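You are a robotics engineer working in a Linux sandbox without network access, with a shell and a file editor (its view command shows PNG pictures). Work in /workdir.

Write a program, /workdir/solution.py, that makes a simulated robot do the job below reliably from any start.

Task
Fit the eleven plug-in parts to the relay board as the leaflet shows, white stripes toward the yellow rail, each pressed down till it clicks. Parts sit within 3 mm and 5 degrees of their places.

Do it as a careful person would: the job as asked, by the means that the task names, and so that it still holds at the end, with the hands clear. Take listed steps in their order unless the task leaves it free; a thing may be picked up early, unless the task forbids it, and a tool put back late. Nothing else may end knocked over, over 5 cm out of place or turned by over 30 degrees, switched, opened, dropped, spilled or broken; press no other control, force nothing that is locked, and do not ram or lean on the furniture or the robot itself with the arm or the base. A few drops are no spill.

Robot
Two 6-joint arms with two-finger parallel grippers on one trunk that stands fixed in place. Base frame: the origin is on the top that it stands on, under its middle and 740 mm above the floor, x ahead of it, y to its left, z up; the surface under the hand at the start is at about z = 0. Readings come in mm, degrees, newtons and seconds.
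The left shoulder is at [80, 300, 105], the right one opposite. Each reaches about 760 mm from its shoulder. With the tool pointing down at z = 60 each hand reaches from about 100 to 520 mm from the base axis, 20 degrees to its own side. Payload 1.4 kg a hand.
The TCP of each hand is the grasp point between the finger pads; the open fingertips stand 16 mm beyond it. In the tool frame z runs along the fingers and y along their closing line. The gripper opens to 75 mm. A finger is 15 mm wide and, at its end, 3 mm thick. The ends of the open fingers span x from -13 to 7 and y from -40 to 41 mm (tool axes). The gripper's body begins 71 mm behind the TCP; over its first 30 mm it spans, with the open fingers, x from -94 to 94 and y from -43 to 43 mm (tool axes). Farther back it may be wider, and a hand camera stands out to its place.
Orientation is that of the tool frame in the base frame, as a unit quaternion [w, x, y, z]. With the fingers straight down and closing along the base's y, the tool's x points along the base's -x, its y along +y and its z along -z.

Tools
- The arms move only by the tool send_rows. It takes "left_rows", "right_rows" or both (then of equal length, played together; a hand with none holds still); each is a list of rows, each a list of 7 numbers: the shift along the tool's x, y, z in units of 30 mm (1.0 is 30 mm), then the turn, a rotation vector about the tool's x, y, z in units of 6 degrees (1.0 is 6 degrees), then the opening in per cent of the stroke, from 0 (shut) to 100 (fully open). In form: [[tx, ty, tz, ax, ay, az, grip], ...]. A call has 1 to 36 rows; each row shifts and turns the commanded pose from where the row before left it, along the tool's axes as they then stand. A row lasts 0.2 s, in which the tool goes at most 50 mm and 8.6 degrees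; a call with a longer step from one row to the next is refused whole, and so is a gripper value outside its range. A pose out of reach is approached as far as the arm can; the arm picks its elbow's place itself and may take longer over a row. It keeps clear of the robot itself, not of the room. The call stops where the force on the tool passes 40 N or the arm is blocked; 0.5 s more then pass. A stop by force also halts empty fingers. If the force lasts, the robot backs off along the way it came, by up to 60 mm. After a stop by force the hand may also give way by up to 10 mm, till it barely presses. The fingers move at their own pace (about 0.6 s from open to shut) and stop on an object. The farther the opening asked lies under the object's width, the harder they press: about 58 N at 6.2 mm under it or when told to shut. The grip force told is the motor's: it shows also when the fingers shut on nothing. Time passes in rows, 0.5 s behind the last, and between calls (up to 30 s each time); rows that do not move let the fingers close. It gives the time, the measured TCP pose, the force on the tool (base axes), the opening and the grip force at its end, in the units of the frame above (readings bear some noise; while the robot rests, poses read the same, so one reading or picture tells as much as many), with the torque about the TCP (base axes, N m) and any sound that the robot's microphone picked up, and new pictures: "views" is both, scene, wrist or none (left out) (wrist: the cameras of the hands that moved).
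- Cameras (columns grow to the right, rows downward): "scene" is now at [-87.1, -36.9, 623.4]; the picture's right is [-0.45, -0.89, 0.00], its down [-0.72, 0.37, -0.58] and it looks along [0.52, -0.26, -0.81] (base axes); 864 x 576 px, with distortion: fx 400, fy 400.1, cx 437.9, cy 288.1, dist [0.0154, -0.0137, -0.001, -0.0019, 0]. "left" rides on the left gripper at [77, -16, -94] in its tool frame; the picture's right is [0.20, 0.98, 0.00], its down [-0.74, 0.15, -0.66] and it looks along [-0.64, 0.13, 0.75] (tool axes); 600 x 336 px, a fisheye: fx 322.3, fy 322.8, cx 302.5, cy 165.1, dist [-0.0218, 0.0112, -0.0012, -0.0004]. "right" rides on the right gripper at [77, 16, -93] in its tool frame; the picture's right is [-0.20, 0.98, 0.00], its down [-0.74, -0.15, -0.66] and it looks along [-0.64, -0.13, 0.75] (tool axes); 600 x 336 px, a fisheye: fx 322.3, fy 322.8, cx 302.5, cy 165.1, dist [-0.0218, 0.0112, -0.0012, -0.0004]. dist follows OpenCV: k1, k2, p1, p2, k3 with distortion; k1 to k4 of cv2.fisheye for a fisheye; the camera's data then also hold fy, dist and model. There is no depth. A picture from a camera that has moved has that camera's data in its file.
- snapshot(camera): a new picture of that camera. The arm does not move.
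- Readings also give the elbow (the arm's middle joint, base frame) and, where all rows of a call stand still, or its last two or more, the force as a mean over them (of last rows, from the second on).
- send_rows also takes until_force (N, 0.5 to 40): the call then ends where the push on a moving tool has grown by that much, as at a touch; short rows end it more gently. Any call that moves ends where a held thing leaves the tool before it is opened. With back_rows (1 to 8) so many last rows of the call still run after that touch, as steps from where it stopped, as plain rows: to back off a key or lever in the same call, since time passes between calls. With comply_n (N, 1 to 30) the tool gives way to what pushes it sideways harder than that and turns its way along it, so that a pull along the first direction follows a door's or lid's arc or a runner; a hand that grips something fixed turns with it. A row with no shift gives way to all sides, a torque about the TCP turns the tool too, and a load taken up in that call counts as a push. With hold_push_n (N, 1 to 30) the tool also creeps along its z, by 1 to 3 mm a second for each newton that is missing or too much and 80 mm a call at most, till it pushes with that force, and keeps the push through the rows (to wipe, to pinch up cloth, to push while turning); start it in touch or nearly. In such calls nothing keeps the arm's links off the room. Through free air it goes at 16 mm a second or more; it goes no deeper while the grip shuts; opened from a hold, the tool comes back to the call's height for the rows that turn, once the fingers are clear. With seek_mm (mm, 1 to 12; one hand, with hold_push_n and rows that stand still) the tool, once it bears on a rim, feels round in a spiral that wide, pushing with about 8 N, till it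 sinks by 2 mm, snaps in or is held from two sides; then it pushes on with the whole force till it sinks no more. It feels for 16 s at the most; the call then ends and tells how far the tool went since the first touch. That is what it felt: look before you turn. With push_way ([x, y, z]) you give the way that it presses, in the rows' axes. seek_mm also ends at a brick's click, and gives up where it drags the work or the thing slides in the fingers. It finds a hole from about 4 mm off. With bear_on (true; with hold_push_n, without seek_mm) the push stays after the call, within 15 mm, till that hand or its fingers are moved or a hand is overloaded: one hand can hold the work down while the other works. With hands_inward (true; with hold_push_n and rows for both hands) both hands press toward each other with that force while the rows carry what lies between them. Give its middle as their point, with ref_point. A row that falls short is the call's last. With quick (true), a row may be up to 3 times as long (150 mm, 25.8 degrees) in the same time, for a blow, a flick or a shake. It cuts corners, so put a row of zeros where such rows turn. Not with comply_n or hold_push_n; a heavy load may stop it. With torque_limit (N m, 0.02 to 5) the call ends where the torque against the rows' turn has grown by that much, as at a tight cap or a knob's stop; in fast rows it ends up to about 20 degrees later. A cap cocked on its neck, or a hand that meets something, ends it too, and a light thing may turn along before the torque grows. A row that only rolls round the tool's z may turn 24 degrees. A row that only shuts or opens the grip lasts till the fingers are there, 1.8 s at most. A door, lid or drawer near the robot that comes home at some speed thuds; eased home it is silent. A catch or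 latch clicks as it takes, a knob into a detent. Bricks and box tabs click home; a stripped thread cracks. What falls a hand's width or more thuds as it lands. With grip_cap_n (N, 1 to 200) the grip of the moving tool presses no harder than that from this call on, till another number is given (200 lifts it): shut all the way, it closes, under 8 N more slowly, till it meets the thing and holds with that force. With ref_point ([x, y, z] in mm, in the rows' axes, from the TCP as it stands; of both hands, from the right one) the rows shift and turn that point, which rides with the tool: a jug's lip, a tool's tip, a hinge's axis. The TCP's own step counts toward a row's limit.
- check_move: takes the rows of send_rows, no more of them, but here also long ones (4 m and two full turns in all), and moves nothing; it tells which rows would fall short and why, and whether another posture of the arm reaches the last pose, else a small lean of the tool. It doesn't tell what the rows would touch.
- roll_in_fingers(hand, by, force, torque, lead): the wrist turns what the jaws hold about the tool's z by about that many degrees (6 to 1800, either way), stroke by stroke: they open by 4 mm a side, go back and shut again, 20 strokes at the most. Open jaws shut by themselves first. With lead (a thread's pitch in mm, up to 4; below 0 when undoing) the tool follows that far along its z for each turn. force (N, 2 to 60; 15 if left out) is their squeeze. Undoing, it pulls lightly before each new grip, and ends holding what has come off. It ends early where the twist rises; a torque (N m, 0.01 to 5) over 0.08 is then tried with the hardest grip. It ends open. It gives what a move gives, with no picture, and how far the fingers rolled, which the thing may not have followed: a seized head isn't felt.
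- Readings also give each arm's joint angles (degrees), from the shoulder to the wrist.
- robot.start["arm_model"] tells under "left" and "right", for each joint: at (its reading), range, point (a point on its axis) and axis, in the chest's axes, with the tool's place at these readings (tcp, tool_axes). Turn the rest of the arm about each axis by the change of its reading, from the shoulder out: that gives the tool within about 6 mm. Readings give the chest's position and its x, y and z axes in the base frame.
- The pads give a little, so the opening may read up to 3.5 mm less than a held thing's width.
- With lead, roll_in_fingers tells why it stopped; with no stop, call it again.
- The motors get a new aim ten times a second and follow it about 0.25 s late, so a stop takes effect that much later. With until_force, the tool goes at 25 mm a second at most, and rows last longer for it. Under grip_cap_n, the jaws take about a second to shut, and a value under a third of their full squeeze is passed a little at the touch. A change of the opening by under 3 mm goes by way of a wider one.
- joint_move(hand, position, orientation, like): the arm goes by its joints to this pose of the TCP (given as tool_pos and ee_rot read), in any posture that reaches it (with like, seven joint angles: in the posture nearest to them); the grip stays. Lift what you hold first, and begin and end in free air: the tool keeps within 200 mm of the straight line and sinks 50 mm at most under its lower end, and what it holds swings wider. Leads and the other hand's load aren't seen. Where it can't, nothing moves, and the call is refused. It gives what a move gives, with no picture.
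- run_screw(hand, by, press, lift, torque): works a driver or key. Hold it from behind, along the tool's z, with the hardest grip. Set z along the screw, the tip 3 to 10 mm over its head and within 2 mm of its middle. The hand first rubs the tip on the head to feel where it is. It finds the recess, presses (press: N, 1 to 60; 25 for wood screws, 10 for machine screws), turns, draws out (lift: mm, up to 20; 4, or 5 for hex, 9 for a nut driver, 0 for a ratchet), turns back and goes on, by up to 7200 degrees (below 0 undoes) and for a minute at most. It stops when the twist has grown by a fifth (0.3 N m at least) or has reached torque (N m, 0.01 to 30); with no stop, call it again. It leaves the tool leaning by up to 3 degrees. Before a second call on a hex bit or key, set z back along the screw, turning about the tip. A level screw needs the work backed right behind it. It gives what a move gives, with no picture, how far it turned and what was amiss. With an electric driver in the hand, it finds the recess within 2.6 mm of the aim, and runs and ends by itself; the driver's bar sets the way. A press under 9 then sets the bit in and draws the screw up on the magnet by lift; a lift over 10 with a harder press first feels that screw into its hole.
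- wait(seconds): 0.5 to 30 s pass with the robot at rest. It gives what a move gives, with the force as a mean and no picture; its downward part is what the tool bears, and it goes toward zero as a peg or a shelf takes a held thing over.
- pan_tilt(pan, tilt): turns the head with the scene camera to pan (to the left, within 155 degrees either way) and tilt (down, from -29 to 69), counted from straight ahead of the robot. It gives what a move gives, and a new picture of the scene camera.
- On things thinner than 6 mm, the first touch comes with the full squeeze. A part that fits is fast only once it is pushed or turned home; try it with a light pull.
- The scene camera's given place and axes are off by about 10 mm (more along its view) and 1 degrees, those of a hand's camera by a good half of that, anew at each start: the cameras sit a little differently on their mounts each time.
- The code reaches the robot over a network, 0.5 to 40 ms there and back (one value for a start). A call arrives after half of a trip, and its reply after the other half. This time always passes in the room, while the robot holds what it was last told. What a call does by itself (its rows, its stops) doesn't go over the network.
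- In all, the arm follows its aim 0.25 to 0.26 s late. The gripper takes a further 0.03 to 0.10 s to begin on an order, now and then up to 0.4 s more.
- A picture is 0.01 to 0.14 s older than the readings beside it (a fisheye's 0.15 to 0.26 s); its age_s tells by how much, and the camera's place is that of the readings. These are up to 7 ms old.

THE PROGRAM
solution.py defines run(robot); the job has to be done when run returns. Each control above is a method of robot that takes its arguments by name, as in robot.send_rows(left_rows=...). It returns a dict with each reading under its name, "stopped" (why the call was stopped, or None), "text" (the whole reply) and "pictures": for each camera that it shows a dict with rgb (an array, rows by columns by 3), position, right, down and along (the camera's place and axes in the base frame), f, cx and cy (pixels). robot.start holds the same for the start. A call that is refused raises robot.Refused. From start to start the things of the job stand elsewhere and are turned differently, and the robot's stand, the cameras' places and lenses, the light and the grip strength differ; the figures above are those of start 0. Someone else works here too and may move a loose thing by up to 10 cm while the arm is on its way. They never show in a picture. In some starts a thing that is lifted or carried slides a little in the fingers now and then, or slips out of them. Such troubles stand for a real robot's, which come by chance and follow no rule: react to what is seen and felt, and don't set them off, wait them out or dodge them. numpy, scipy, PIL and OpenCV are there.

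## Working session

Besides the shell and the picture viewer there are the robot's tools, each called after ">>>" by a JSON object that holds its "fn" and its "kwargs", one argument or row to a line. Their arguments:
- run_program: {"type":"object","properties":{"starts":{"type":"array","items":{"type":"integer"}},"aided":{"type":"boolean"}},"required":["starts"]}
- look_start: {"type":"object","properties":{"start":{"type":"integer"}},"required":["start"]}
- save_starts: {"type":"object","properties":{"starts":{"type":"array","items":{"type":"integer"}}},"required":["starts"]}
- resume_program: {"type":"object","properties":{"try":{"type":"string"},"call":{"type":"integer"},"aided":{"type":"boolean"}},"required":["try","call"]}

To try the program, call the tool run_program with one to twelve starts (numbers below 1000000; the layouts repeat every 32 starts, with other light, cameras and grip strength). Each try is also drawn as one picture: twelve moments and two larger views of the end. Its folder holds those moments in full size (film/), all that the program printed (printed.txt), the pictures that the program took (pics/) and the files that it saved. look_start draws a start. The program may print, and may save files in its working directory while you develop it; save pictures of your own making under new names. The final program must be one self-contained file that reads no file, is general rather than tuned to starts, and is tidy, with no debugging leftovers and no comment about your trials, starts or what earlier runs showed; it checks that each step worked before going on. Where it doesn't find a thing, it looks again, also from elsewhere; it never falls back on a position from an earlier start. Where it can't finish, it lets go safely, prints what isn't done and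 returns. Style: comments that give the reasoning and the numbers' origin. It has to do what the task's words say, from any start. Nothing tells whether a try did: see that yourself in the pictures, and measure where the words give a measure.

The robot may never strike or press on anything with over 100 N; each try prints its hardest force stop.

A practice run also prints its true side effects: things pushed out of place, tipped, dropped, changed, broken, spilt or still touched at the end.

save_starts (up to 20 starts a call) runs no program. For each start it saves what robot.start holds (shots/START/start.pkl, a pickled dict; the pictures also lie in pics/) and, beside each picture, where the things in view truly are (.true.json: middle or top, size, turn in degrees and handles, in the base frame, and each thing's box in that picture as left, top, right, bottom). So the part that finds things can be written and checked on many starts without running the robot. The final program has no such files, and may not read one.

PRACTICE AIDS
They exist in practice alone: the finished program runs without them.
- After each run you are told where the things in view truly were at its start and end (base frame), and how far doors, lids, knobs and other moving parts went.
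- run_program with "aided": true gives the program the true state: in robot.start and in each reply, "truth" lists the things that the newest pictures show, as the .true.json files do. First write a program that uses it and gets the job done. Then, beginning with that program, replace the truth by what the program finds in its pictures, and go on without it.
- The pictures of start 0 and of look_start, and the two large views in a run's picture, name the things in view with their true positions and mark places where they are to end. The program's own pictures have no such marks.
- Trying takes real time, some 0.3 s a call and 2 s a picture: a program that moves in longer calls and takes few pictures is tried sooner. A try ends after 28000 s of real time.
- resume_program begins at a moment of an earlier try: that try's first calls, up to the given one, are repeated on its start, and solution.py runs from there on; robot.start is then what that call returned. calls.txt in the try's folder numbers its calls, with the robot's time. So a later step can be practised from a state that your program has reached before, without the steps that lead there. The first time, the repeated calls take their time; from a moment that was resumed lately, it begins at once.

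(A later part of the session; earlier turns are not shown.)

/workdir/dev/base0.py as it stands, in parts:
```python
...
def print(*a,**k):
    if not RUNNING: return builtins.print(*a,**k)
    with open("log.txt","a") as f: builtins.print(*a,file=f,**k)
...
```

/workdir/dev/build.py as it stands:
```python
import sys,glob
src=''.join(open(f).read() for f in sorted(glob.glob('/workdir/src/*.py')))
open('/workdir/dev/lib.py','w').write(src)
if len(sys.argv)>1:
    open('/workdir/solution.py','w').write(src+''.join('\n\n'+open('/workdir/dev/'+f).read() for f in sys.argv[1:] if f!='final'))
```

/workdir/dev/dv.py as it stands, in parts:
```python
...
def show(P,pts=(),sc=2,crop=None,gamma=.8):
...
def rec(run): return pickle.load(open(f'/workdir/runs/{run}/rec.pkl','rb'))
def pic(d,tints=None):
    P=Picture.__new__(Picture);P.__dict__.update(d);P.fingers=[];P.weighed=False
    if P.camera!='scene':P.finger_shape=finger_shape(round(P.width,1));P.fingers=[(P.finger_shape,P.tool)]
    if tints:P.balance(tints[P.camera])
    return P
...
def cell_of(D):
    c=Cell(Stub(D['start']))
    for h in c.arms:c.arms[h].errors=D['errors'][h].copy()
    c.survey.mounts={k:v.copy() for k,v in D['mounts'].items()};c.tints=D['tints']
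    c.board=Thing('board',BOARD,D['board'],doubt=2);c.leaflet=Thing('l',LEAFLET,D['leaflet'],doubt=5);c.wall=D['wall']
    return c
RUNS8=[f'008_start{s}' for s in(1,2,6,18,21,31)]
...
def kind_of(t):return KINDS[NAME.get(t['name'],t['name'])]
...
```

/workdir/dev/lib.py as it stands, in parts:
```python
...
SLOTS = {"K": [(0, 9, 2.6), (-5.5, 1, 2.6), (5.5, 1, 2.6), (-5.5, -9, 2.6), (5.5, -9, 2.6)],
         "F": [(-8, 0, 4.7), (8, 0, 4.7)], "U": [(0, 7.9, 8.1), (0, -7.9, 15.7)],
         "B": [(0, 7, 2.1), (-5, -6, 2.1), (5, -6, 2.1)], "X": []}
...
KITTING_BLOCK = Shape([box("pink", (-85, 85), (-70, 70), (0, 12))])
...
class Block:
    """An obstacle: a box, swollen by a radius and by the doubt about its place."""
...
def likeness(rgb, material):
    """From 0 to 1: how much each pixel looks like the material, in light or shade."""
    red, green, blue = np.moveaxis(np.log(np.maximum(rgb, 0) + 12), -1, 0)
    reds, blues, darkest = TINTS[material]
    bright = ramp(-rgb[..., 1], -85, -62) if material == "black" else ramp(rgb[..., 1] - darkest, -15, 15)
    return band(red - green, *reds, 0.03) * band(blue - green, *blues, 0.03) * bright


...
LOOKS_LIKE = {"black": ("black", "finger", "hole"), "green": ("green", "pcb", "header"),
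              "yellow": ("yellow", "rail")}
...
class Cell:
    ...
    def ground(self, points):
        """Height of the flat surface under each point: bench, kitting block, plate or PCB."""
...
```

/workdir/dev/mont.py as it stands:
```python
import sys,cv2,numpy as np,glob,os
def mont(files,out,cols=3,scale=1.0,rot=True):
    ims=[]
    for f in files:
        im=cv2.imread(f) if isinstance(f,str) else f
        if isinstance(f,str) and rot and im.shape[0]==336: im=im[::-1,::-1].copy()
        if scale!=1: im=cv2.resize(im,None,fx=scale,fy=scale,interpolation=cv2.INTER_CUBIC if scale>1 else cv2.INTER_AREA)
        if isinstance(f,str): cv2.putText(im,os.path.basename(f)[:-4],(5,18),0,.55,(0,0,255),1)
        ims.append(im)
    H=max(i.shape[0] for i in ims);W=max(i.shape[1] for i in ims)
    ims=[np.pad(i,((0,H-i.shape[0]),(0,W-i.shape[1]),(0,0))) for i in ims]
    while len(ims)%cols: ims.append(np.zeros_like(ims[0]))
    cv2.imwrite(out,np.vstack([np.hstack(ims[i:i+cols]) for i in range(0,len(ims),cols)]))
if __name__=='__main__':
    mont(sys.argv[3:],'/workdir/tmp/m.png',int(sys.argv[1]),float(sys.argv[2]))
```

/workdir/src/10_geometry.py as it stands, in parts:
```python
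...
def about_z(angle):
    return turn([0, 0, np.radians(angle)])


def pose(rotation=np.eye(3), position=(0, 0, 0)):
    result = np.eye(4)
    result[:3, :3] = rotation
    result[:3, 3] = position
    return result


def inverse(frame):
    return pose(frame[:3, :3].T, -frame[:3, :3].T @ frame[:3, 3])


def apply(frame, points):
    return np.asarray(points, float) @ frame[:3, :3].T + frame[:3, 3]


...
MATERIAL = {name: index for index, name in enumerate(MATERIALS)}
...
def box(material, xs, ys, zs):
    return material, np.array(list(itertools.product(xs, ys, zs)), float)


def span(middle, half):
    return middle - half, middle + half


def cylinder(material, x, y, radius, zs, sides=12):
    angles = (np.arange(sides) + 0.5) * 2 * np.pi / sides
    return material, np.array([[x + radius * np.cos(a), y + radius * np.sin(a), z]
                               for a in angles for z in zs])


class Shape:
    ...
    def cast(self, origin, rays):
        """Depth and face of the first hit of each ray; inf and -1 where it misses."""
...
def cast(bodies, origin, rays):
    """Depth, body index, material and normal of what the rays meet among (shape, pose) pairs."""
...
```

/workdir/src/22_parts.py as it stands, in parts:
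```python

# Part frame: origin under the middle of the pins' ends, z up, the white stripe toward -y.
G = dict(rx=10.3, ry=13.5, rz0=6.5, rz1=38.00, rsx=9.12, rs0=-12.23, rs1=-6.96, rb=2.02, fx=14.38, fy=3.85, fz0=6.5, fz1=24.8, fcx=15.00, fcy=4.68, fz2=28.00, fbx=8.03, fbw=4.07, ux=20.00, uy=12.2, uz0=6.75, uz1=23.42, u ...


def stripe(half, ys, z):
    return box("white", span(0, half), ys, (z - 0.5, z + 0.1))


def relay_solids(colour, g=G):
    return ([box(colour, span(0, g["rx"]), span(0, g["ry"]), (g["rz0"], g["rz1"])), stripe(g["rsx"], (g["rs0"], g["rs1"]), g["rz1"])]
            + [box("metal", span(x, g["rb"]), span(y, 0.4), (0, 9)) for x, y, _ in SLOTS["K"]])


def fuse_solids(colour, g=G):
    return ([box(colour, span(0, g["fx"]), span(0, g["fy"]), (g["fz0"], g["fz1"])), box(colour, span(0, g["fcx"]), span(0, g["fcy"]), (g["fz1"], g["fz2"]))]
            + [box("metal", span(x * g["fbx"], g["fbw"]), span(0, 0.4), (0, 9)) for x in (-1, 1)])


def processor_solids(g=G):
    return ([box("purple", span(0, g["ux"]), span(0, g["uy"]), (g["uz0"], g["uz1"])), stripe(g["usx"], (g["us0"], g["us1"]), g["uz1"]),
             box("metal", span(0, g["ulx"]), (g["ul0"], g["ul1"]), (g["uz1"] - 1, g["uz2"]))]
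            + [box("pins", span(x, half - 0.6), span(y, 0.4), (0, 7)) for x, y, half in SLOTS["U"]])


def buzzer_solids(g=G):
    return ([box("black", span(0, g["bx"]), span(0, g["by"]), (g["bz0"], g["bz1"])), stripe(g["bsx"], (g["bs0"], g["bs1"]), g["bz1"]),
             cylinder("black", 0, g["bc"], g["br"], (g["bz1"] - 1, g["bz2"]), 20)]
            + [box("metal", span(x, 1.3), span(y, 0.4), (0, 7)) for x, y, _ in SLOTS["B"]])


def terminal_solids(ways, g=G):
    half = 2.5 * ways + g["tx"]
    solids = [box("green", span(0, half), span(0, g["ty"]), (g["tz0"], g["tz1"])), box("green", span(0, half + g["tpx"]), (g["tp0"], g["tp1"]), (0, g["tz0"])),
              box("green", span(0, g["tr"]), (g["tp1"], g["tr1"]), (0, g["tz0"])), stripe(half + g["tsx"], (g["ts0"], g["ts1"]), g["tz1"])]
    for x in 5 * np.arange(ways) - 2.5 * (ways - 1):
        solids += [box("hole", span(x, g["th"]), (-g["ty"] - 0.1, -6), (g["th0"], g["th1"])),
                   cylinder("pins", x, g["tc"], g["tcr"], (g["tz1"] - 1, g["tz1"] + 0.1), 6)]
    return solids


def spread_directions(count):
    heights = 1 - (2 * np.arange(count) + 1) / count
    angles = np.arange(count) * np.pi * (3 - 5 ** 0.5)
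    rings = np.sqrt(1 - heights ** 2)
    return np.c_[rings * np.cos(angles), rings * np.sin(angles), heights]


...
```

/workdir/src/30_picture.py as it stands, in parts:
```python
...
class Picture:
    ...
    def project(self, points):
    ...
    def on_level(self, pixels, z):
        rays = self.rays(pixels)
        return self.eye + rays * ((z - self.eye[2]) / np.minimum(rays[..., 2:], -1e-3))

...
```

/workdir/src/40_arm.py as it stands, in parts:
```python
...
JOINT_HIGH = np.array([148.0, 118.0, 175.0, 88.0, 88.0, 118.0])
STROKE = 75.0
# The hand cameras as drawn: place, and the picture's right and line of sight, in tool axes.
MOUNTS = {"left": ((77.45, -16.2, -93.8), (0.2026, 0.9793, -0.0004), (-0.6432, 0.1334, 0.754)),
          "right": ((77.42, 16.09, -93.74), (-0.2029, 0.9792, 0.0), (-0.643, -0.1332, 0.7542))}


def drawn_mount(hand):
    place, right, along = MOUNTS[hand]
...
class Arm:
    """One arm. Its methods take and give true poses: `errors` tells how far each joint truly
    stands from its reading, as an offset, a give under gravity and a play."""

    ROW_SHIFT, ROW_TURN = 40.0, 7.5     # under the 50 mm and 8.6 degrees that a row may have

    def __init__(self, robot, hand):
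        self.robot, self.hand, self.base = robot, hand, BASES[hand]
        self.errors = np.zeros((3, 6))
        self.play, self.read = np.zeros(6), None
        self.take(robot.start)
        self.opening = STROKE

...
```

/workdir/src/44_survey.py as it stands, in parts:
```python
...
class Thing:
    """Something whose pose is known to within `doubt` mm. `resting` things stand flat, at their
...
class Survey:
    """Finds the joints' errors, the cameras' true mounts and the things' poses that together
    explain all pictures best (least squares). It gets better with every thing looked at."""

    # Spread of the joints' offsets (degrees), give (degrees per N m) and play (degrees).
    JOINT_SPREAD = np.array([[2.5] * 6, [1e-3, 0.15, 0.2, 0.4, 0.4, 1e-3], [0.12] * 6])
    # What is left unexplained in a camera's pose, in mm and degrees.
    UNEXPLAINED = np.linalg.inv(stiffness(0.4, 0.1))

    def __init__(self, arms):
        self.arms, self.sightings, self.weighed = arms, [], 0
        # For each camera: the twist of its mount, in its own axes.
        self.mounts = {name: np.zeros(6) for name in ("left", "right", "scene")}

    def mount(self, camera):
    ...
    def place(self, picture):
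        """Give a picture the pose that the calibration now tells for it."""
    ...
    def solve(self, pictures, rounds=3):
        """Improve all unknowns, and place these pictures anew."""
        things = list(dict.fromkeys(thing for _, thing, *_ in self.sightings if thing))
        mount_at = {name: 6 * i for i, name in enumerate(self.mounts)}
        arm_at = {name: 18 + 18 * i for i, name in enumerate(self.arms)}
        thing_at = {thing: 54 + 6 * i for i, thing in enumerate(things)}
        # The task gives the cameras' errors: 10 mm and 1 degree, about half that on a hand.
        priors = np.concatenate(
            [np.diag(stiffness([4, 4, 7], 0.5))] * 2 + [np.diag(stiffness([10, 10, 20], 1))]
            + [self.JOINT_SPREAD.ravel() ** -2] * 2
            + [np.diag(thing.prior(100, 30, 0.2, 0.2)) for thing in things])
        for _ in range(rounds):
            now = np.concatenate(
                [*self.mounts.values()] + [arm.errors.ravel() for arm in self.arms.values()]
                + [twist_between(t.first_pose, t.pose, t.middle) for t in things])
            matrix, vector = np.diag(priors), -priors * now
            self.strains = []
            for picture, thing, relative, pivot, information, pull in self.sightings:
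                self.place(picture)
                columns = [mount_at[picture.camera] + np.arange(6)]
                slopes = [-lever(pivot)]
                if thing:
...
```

```bash
cd /workdir; export OMP_NUM_THREADS=1 OPENBLAS_NUM_THREADS=1; python3 - <<'E'
p='src/44_survey.py';s=open(p).read()
a=s.index('    # Spread of the joints');b=s.index('    # What is left')
s=s[:a]+s[b:]
s=s.replace("[self.JOINT_SPREAD.ravel() ** -2] * 2","[ERROR_SPREADS.ravel() ** -2] * 2")
s=s.replace("[arm.errors.ravel() for arm in self.arms.values()]","[(arm.errors - USUAL_ERRORS).ravel() for arm in self.arms.values()]")
open(p,'w').write(s)
p='src/40_arm.py';s=open(p).read()
s=s.replace("STROKE = 75.0\n",'''STROKE = 75.0
# How far a joint truly stands from its reading: an offset (degrees), a give under gravity
# (degrees per N m) and a play (degrees). These are measured values for this type of arm, and
# their spreads; the offsets have to be found anew each time.
USUAL_ERRORS = np.array([[0] * 6, [0, 0.02, 0, 0.35, 0, 0], [-0.11, 0, 0, -0.04, -0.06, -0.08]])
ERROR_SPREADS = np.array([[2.5] * 6, [1e-3, 0.05, 0.1, 0.2, 0.25, 1e-3], [0.05] * 6])
''')
s=s.replace("self.errors = np.zeros((3, 6))","self.errors = USUAL_ERRORS")
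s=s.replace('''Its methods take and give true poses: `errors` tells how far each joint truly
    stands from its reading, as an offset, a give under gravity and a play."""''','''Its methods take and give true poses: the readings corrected by `errors`."""''')
open(p,'w').write(s)

p='src/22_parts.py';s=open(p).read()
a=s.index('# Part frame');b=s.index('def spread_directions')
s=s[:a]+'''# Part frame: origin under the middle of the pins' ends, z up, the white stripe toward -y.
# The first solid of each part is its body, whose underside comes to rest in the socket.

def stripe(half, ys, z):
    return box("white", span(0, half), ys, (z - 0.5, z + 0.1))


def relay_solids(colour):
    return ([box(colour, span(0, 10.3), span(0, 13.5), (6.5, 38)), stripe(9.1, (-12.2, -7), 38)]
            + [box("metal", span(x, 2), span(y, 0.4), (0, 9)) for x, y, _ in SLOTS["K"]])


def fuse_solids(colour):
    return ([box(colour, span(0, 14.4), span(0, 3.85), (6.5, 24.8)),
             box(colour, span(0, 15), span(0, 4.7), (24.8, 28))]
            + [box("metal", span(x, 4.1), span(0, 0.4), (0, 9)) for x, _, _ in SLOTS["F"]])


def processor_solids():
    return ([box("purple", span(0, 20), span(0, 12.2), (6.75, 23.4)), stripe(18.1, (-12, -7.4), 23.4),
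             box("metal", span(0, 12), (-5.4, 9.5), (22.4, 26))]
            + [box("pins", span(x, half - 0.6), span(y, 0.4), (0, 7)) for x, y, half in SLOTS["U"]])


def buzzer_solids():
    return ([box("black", span(0, 10.3), span(0, 14), (7, 18.35)), stripe(9.15, (-12.9, -8.1), 18.35),
             cylinder("black", 0, 3.2, 9.86, (17.35, 31), 20)]
            + [box("metal", span(x, 1.3), span(y, 0.4), (0, 7)) for x, y, _ in SLOTS["B"]])


def terminal_solids(ways):
    half = 2.5 * ways
    solids = [box("green", span(0, half), span(0, 7.1), (9.9, 26)), stripe(half - 0.6, (-6.8, -2.55), 26),
              box("green", span(0, half), (-3.4, 5), (0, 9.9)), box("green", span(0, 1.1), (5, 6.75), (0, 9.9))]
    for x in 5 * np.arange(ways) - 2.5 * (ways - 1):
        solids += [box("hole", span(x, 1.5), (-7.2, -6), (12.5, 18.5)),
                   cylinder("pins", x, 2.8, 1.9, (25, 26.1), 6)]
    return solids


'''+s[b:]
open(p,'w').write(s)
E
cat > src/54_spot.py <<'E'

# ------------------------------------------------------------------------ spotting parts

PART_COLOURS = ("black", "purple", "red", "yellow", "blue", "orange", "green")


class Spot:
    """A patch of a part's colour that has not yet been looked at closely."""

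    def __init__(self, colour, point, area):
        self.colour, self.middle, self.area = colour, point, area

    def block(self):
        return Block(pose(position=self.middle * [1, 1, 0]), (0, 0, -50), (0, 0, 20), 26)


def coloured_patches(picture, bodies, ground):
    """Patches that have a part's size and colour and that none of the known bodies explains."""
    step = 3
    columns, rows = np.meshgrid(*(np.arange(step // 2, size, step) for size in picture.size))
    rays = picture.rays(np.dstack([columns, rows])).reshape(-1, 3)
    bodies = [*bodies, *picture.fingers]
    _, body, material, _ = (a.reshape(*rows.shape, -1) for a in cast(bodies, picture.eye, rays))
    smooth = cv2.GaussianBlur(picture.rgb, (0, 0), 0.7)

    def widened(mask):
        mask = cv2.dilate(mask.astype(np.uint8), np.ones((5, 5) if picture.fisheye else (3, 3)))
        return cv2.resize(mask, tuple(picture.size), interpolation=cv2.INTER_NEAREST) > 0

    # The leaflet shows parts of every colour, and the board has dark corners everywhere.
    printed = np.isin(material, [MATERIAL["paper"], MATERIAL["finger"]])
    calm = np.maximum(likeness(smooth, "bench"), likeness(smooth, "pink"))
    spots = []
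    for colour in PART_COLOURS:
        alike = np.isin(material, [MATERIAL[name] for name in LOOKS_LIKE.get(colour, (colour,))])
        known = widened(alike | printed)
        mask = ((likeness(smooth, colour) > 0.5) & ~known).astype(np.uint8)
        thin = np.ones((5, 5) if picture.fisheye else (3, 3))
        mask = cv2.morphologyEx(cv2.morphologyEx(mask, cv2.MORPH_CLOSE, thin), cv2.MORPH_OPEN, thin)
        _, labels, stats, middles = cv2.connectedComponentsWithStats(mask)
        for label in np.flatnonzero(stats[1:, 4] > 20) + 1:
            if picture.rays(middles[label])[2] > -0.2:
                continue
            point = picture.on_level(middles[label], 12 + ground(picture.on_level(middles[label], 12)))
            scale = np.linalg.norm(point - picture.eye) / picture.focal[0]
            area = stats[label, 4] * scale ** 2
            if 45 < area < 2600 and stats[label, 2:4].max() * scale < 90:
                around = cv2.dilate((labels == label).astype(np.uint8), np.ones((11, 11))) > mask
                # Dark patches are common beyond the bench, so a black part needs bench round it.
                if np.maximum(calm, widened(body >= 0))[around].mean() > (0.5 if colour == "black" else 0.2):
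                    spots.append(Spot(colour, point, area))
    return spots
E
python3 dev/build.py; cat > /tmp/a.py <<'E'
import sys;sys.path.insert(0,'/workdir/dev')
from dv import *
ims=[]
for run in RUNS8:
    D=rec(run);c=cell_of(D);c.board.pose[2,3]=0
    c.kitting=[Thing('k',KITTING_BLOCK,pose(about_z(t['yaw']),[*t['centre'][:2],0]),doubt=10) for t in D['truth'] if t['name']=='kitting block']
    parts=[t for t in D['truth'] if t['name'] not in('kitting block','leaflet')];found=np.zeros((2,len(parts)),int);false=[]
    for i,d in enumerate(D['pics']):
        if d['tag'] not in('scene','board'):continue
        P=pic(d,D['tints']);c.survey.place(P);t0=time.time();S=coloured_patches(P,c.bodies(),c.ground);t0=time.time()-t0
        for s in S:
            l=apply(inverse(c.board.pose),s.middle)
            if abs(l[0])>620 or not -400<l[1]<c.wall-20:continue
            dd=[np.linalg.norm(s.middle-t['centre']) if kind_of(t).colour==s.colour else 999 for t in parts]
            if min(dd)<40:found[int(d['tag']=='board'),np.argmin(dd)]+=1
            else:false.append((d['camera'][0],s.colour,int(s.area)));ims.append(label(show(P,[P.project(s.middle)],sc=2,crop=(P.project(s.middle),45)),f'{s.colour} {s.area:.0f}'))
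    print(run,found.tolist(),[parts[i]['name'] for i in np.flatnonzero(found[0]==0)],len(false),'%.2f'%t0)
mont(ims[:60],'tmp/m.png',10)
E
python3 /tmp/a.py
```

```text
008_start1 [[2, 3, 2, 4, 2, 2, 2, 2, 2, 1, 2], [5, 2, 0, 4, 3, 3, 7, 2, 8, 1, 0]] [] 28 0.11
008_start2 [[2, 2, 2, 2, 2, 2, 2, 2, 2, 2, 1], [10, 12, 1, 10, 5, 2, 2, 1, 4, 7, 7]] [] 23 0.11
008_start6 [[2, 1, 2, 2, 2, 2, 2, 2, 2, 2, 1], [3, 1, 8, 5, 9, 4, 5, 2, 4, 4, 0]] [] 37 0.11
008_start18 [[2, 2, 2, 2, 1, 2, 2, 1, 2, 2, 2], [10, 6, 12, 4, 0, 9, 5, 0, 3, 5, 3]] [] 39 0.11
008_start21 [[1, 1, 2, 4, 2, 2, 2, 2, 2, 2, 2], [1, 0, 5, 7, 10, 1, 11, 3, 2, 6, 3]] [] 51 0.10
008_start31 [[2, 2, 2, 3, 2, 2, 2, 1, 2, 2, 2], [1, 1, 3, 4, 7, 6, 6, 0, 5, 8, 4]] [] 17 0.08
```

View /workdir/tmp/m.png

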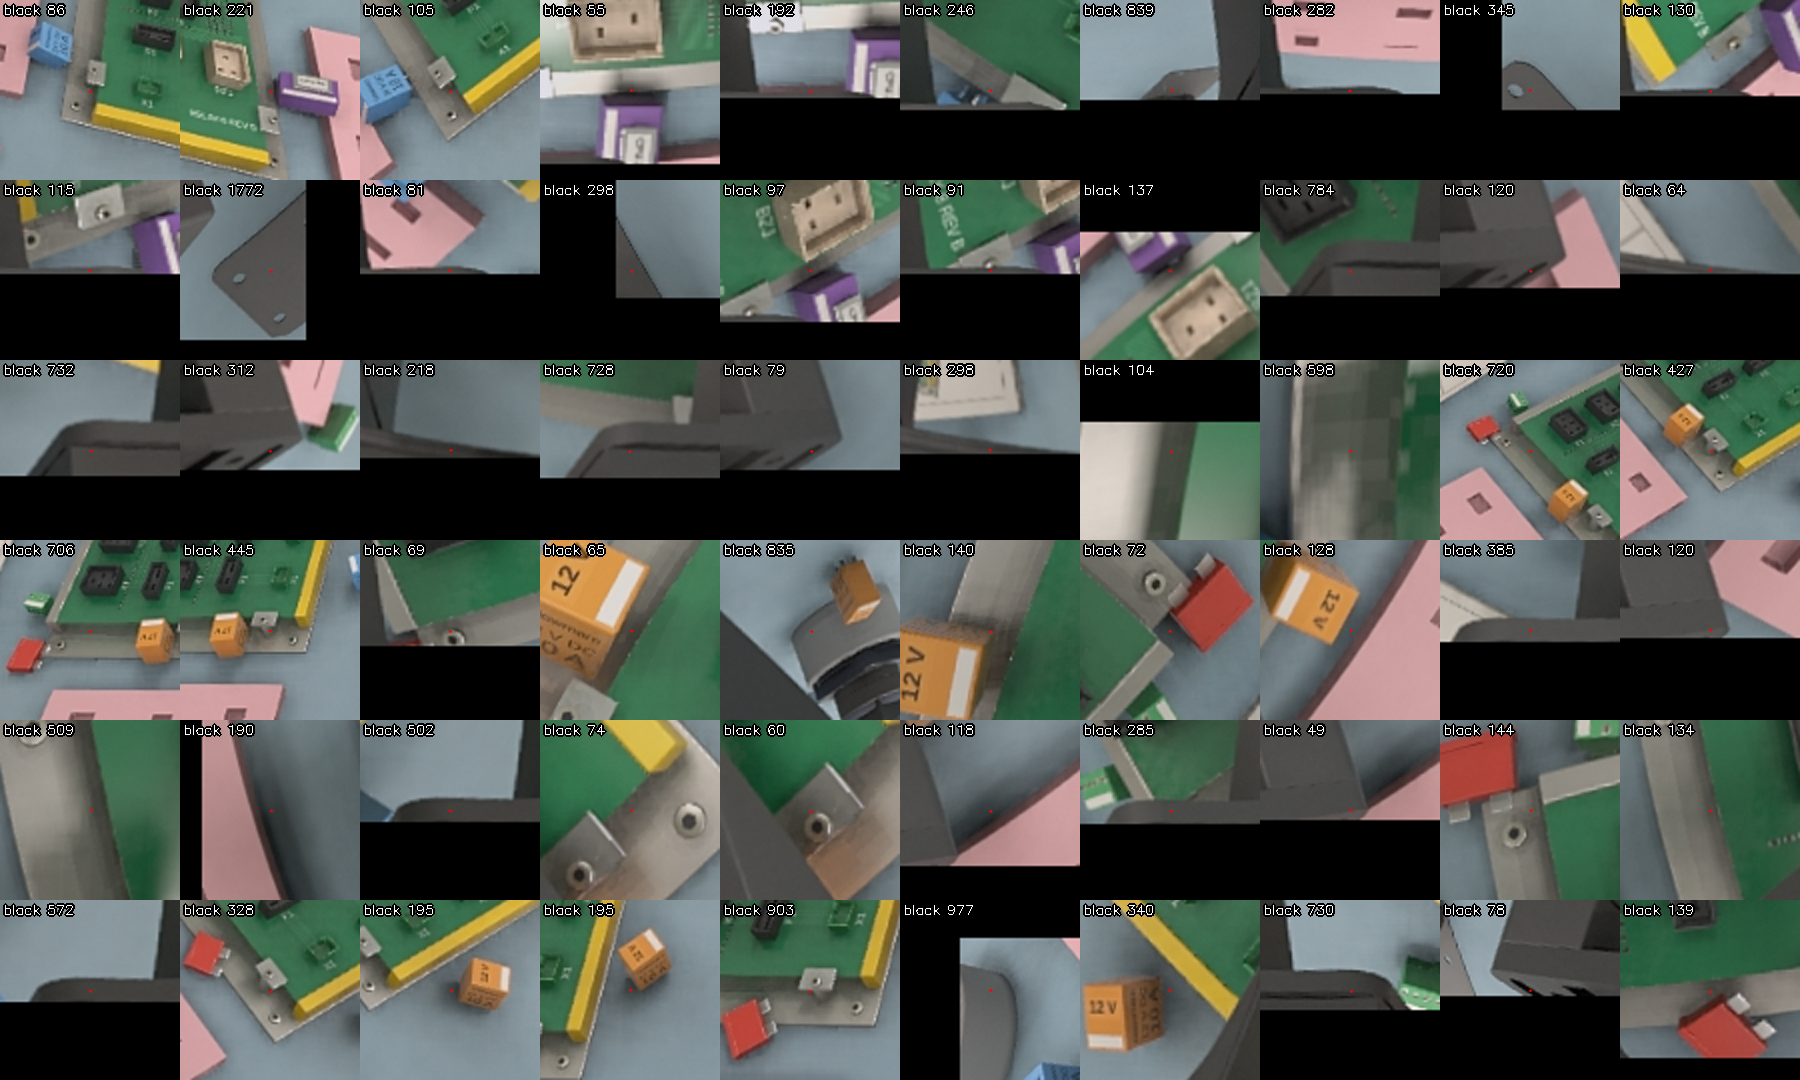

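```bash
cd /workdir; export OMP_NUM_THREADS=1 OPENBLAS_NUM_THREADS=1; cat > /tmp/a.py <<'E'
import sys;sys.path.insert(0,'/workdir/dev')
from dv import *
import inspect
src=inspect.getsource(coloured_patches).replace("spots.append(Spot(colour, point, area))","spots.append(Spot(colour, point, area));v=smooth[labels==label][:,1];spots[-1].f=[area,np.percentile(v,25),np.median(v),calm[around].mean(),stats[label,1]+stats[label,3],stats[label,2:4].max()*scale,cv2.distanceTransform((labels==label).astype(np.uint8),cv2.DIST_L2,3).max()*scale]")
exec(src,vars(lib));T=[];Fa=[];other=[]
for run in RUNS8:
    D=rec(run);c=cell_of(D);c.board.pose[2,3]=0
    c.kitting=[Thing('k',KITTING_BLOCK,pose(about_z(t['yaw']),[*t['centre'][:2],0]),doubt=10) for t in D['truth'] if t['name']=='kitting block']
    parts=[t for t in D['truth'] if t['name'] not in('kitting block','leaflet')]
    for i,d in enumerate(D['pics']):
        if not d['tag']:continue
        P=pic(d,D['tints']);c.survey.place(P)
        for s in lib.coloured_patches(P,c.bodies(),c.ground):
            l=apply(inverse(c.board.pose),s.middle)
            if abs(l[0])>620 or not -400<l[1]<c.wall-20:continue
            dd=[np.linalg.norm(s.middle-t['centre']) if kind_of(t).colour==s.colour else 999 for t in parts]
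            if s.colour=='black':(T if min(dd)<30 else Fa).append(s.f+[d['camera']=='scene'])
            elif min(dd)>45:other.append((run,i,s.colour,int(s.area),l.round(),label(show(P,[P.project(s.middle)],sc=2,crop=(P.project(s.middle),45)),f'{s.colour} {s.area:.0f} {min(dd):.0f}')))
T=np.array(T);Fa=np.array(Fa);print(len(T),len(Fa))
for A in(T[T[:,-1]==1],T[T[:,-1]==0],Fa[Fa[:,-1]==1],Fa[(Fa[:,-1]==0)&(Fa[:,4]<330)]):print(len(A));print(np.percentile(A,[0,5,25,50,75,95,100],axis=0)[:,:-1].T) if len(A) else 0
print(len(other));mont([o[-1] for o in other][::max(1,len(other)//50)][:60],'tmp/m.png',10)
E
python3 /tmp/a.py
```

```text
94 526
10
[[ 356.49  480.62  667.52  781.33 1373.01 1815.46 1895.02]
 [  18.73   19.93   25.46   28.73   31.91   37.02   40.08]
 [  26.3    28.13   30.88   35.95   41.45   45.18   45.65]
 [   0.77    0.78    0.82    0.87    0.92    0.93    0.94]
 [ 273.    283.35  324.75  427.5   511.5   555.2   566.  ]
 [  22.14   24.52   31.32   37.62   46.28   50.95   53.16]
 [   9.61   10.43   11.79   13.2    17.66   19.76   21.01]]
84
[[ 78.54 204.32 522.16 645.17 736.92 825.83 915.93]
 [ 15.39  17.14  21.68  25.02  29.43  45.29  47.76]
 [ 18.99  20.89  26.32  29.69  38.17  54.56  61.36]
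 [  0.34   0.54   0.73   0.81   0.87   0.95   0.98]
 [ 28.    57.45 103.75 127.   231.5  291.35 310.  ]
 [ 11.3   21.17  28.3   32.03  35.01  38.96  44.12]
 [  3.38   5.71  10.04  11.04  11.99  12.9   19.24]]
31
[[ 67.67  76.52 123.7  328.18 442.48 712.97 902.62]
 [ 34.2   45.16  48.87  52.79  56.06  60.42  63.93]
 [ 48.33  51.12  55.76  58.39  61.4   64.17  66.59]
 [  0.     0.     0.     0.06   0.42   0.63   0.64]
 [316.   318.5  370.5  410.   458.5  494.5  511.  ]
 [ 10.52  12.28  17.7   31.54  42.09  76.79  87.38]
 [  3.04   3.29   4.4    5.8    6.21   7.75   8.36]]
379
[[  45.14   50.53   76.75  128.19  291.73  890.31 2508.21]
 [   4.04   14.25   40.55   51.34   57.9    63.6    71.44]
 [   4.57   25.45   50.21   58.86   63.26   68.06   72.05]
 [   0.      0.      0.      0.18    0.5     0.83    0.98]
 [   7.     37.9    83.5   139.    208.    305.1   328.  ]
 [   7.08    9.05   13.03   18.98   32.24   63.7    89.86]
 [   1.8     2.49    3.4     4.3     5.97   11.66   29.18]]
57
```

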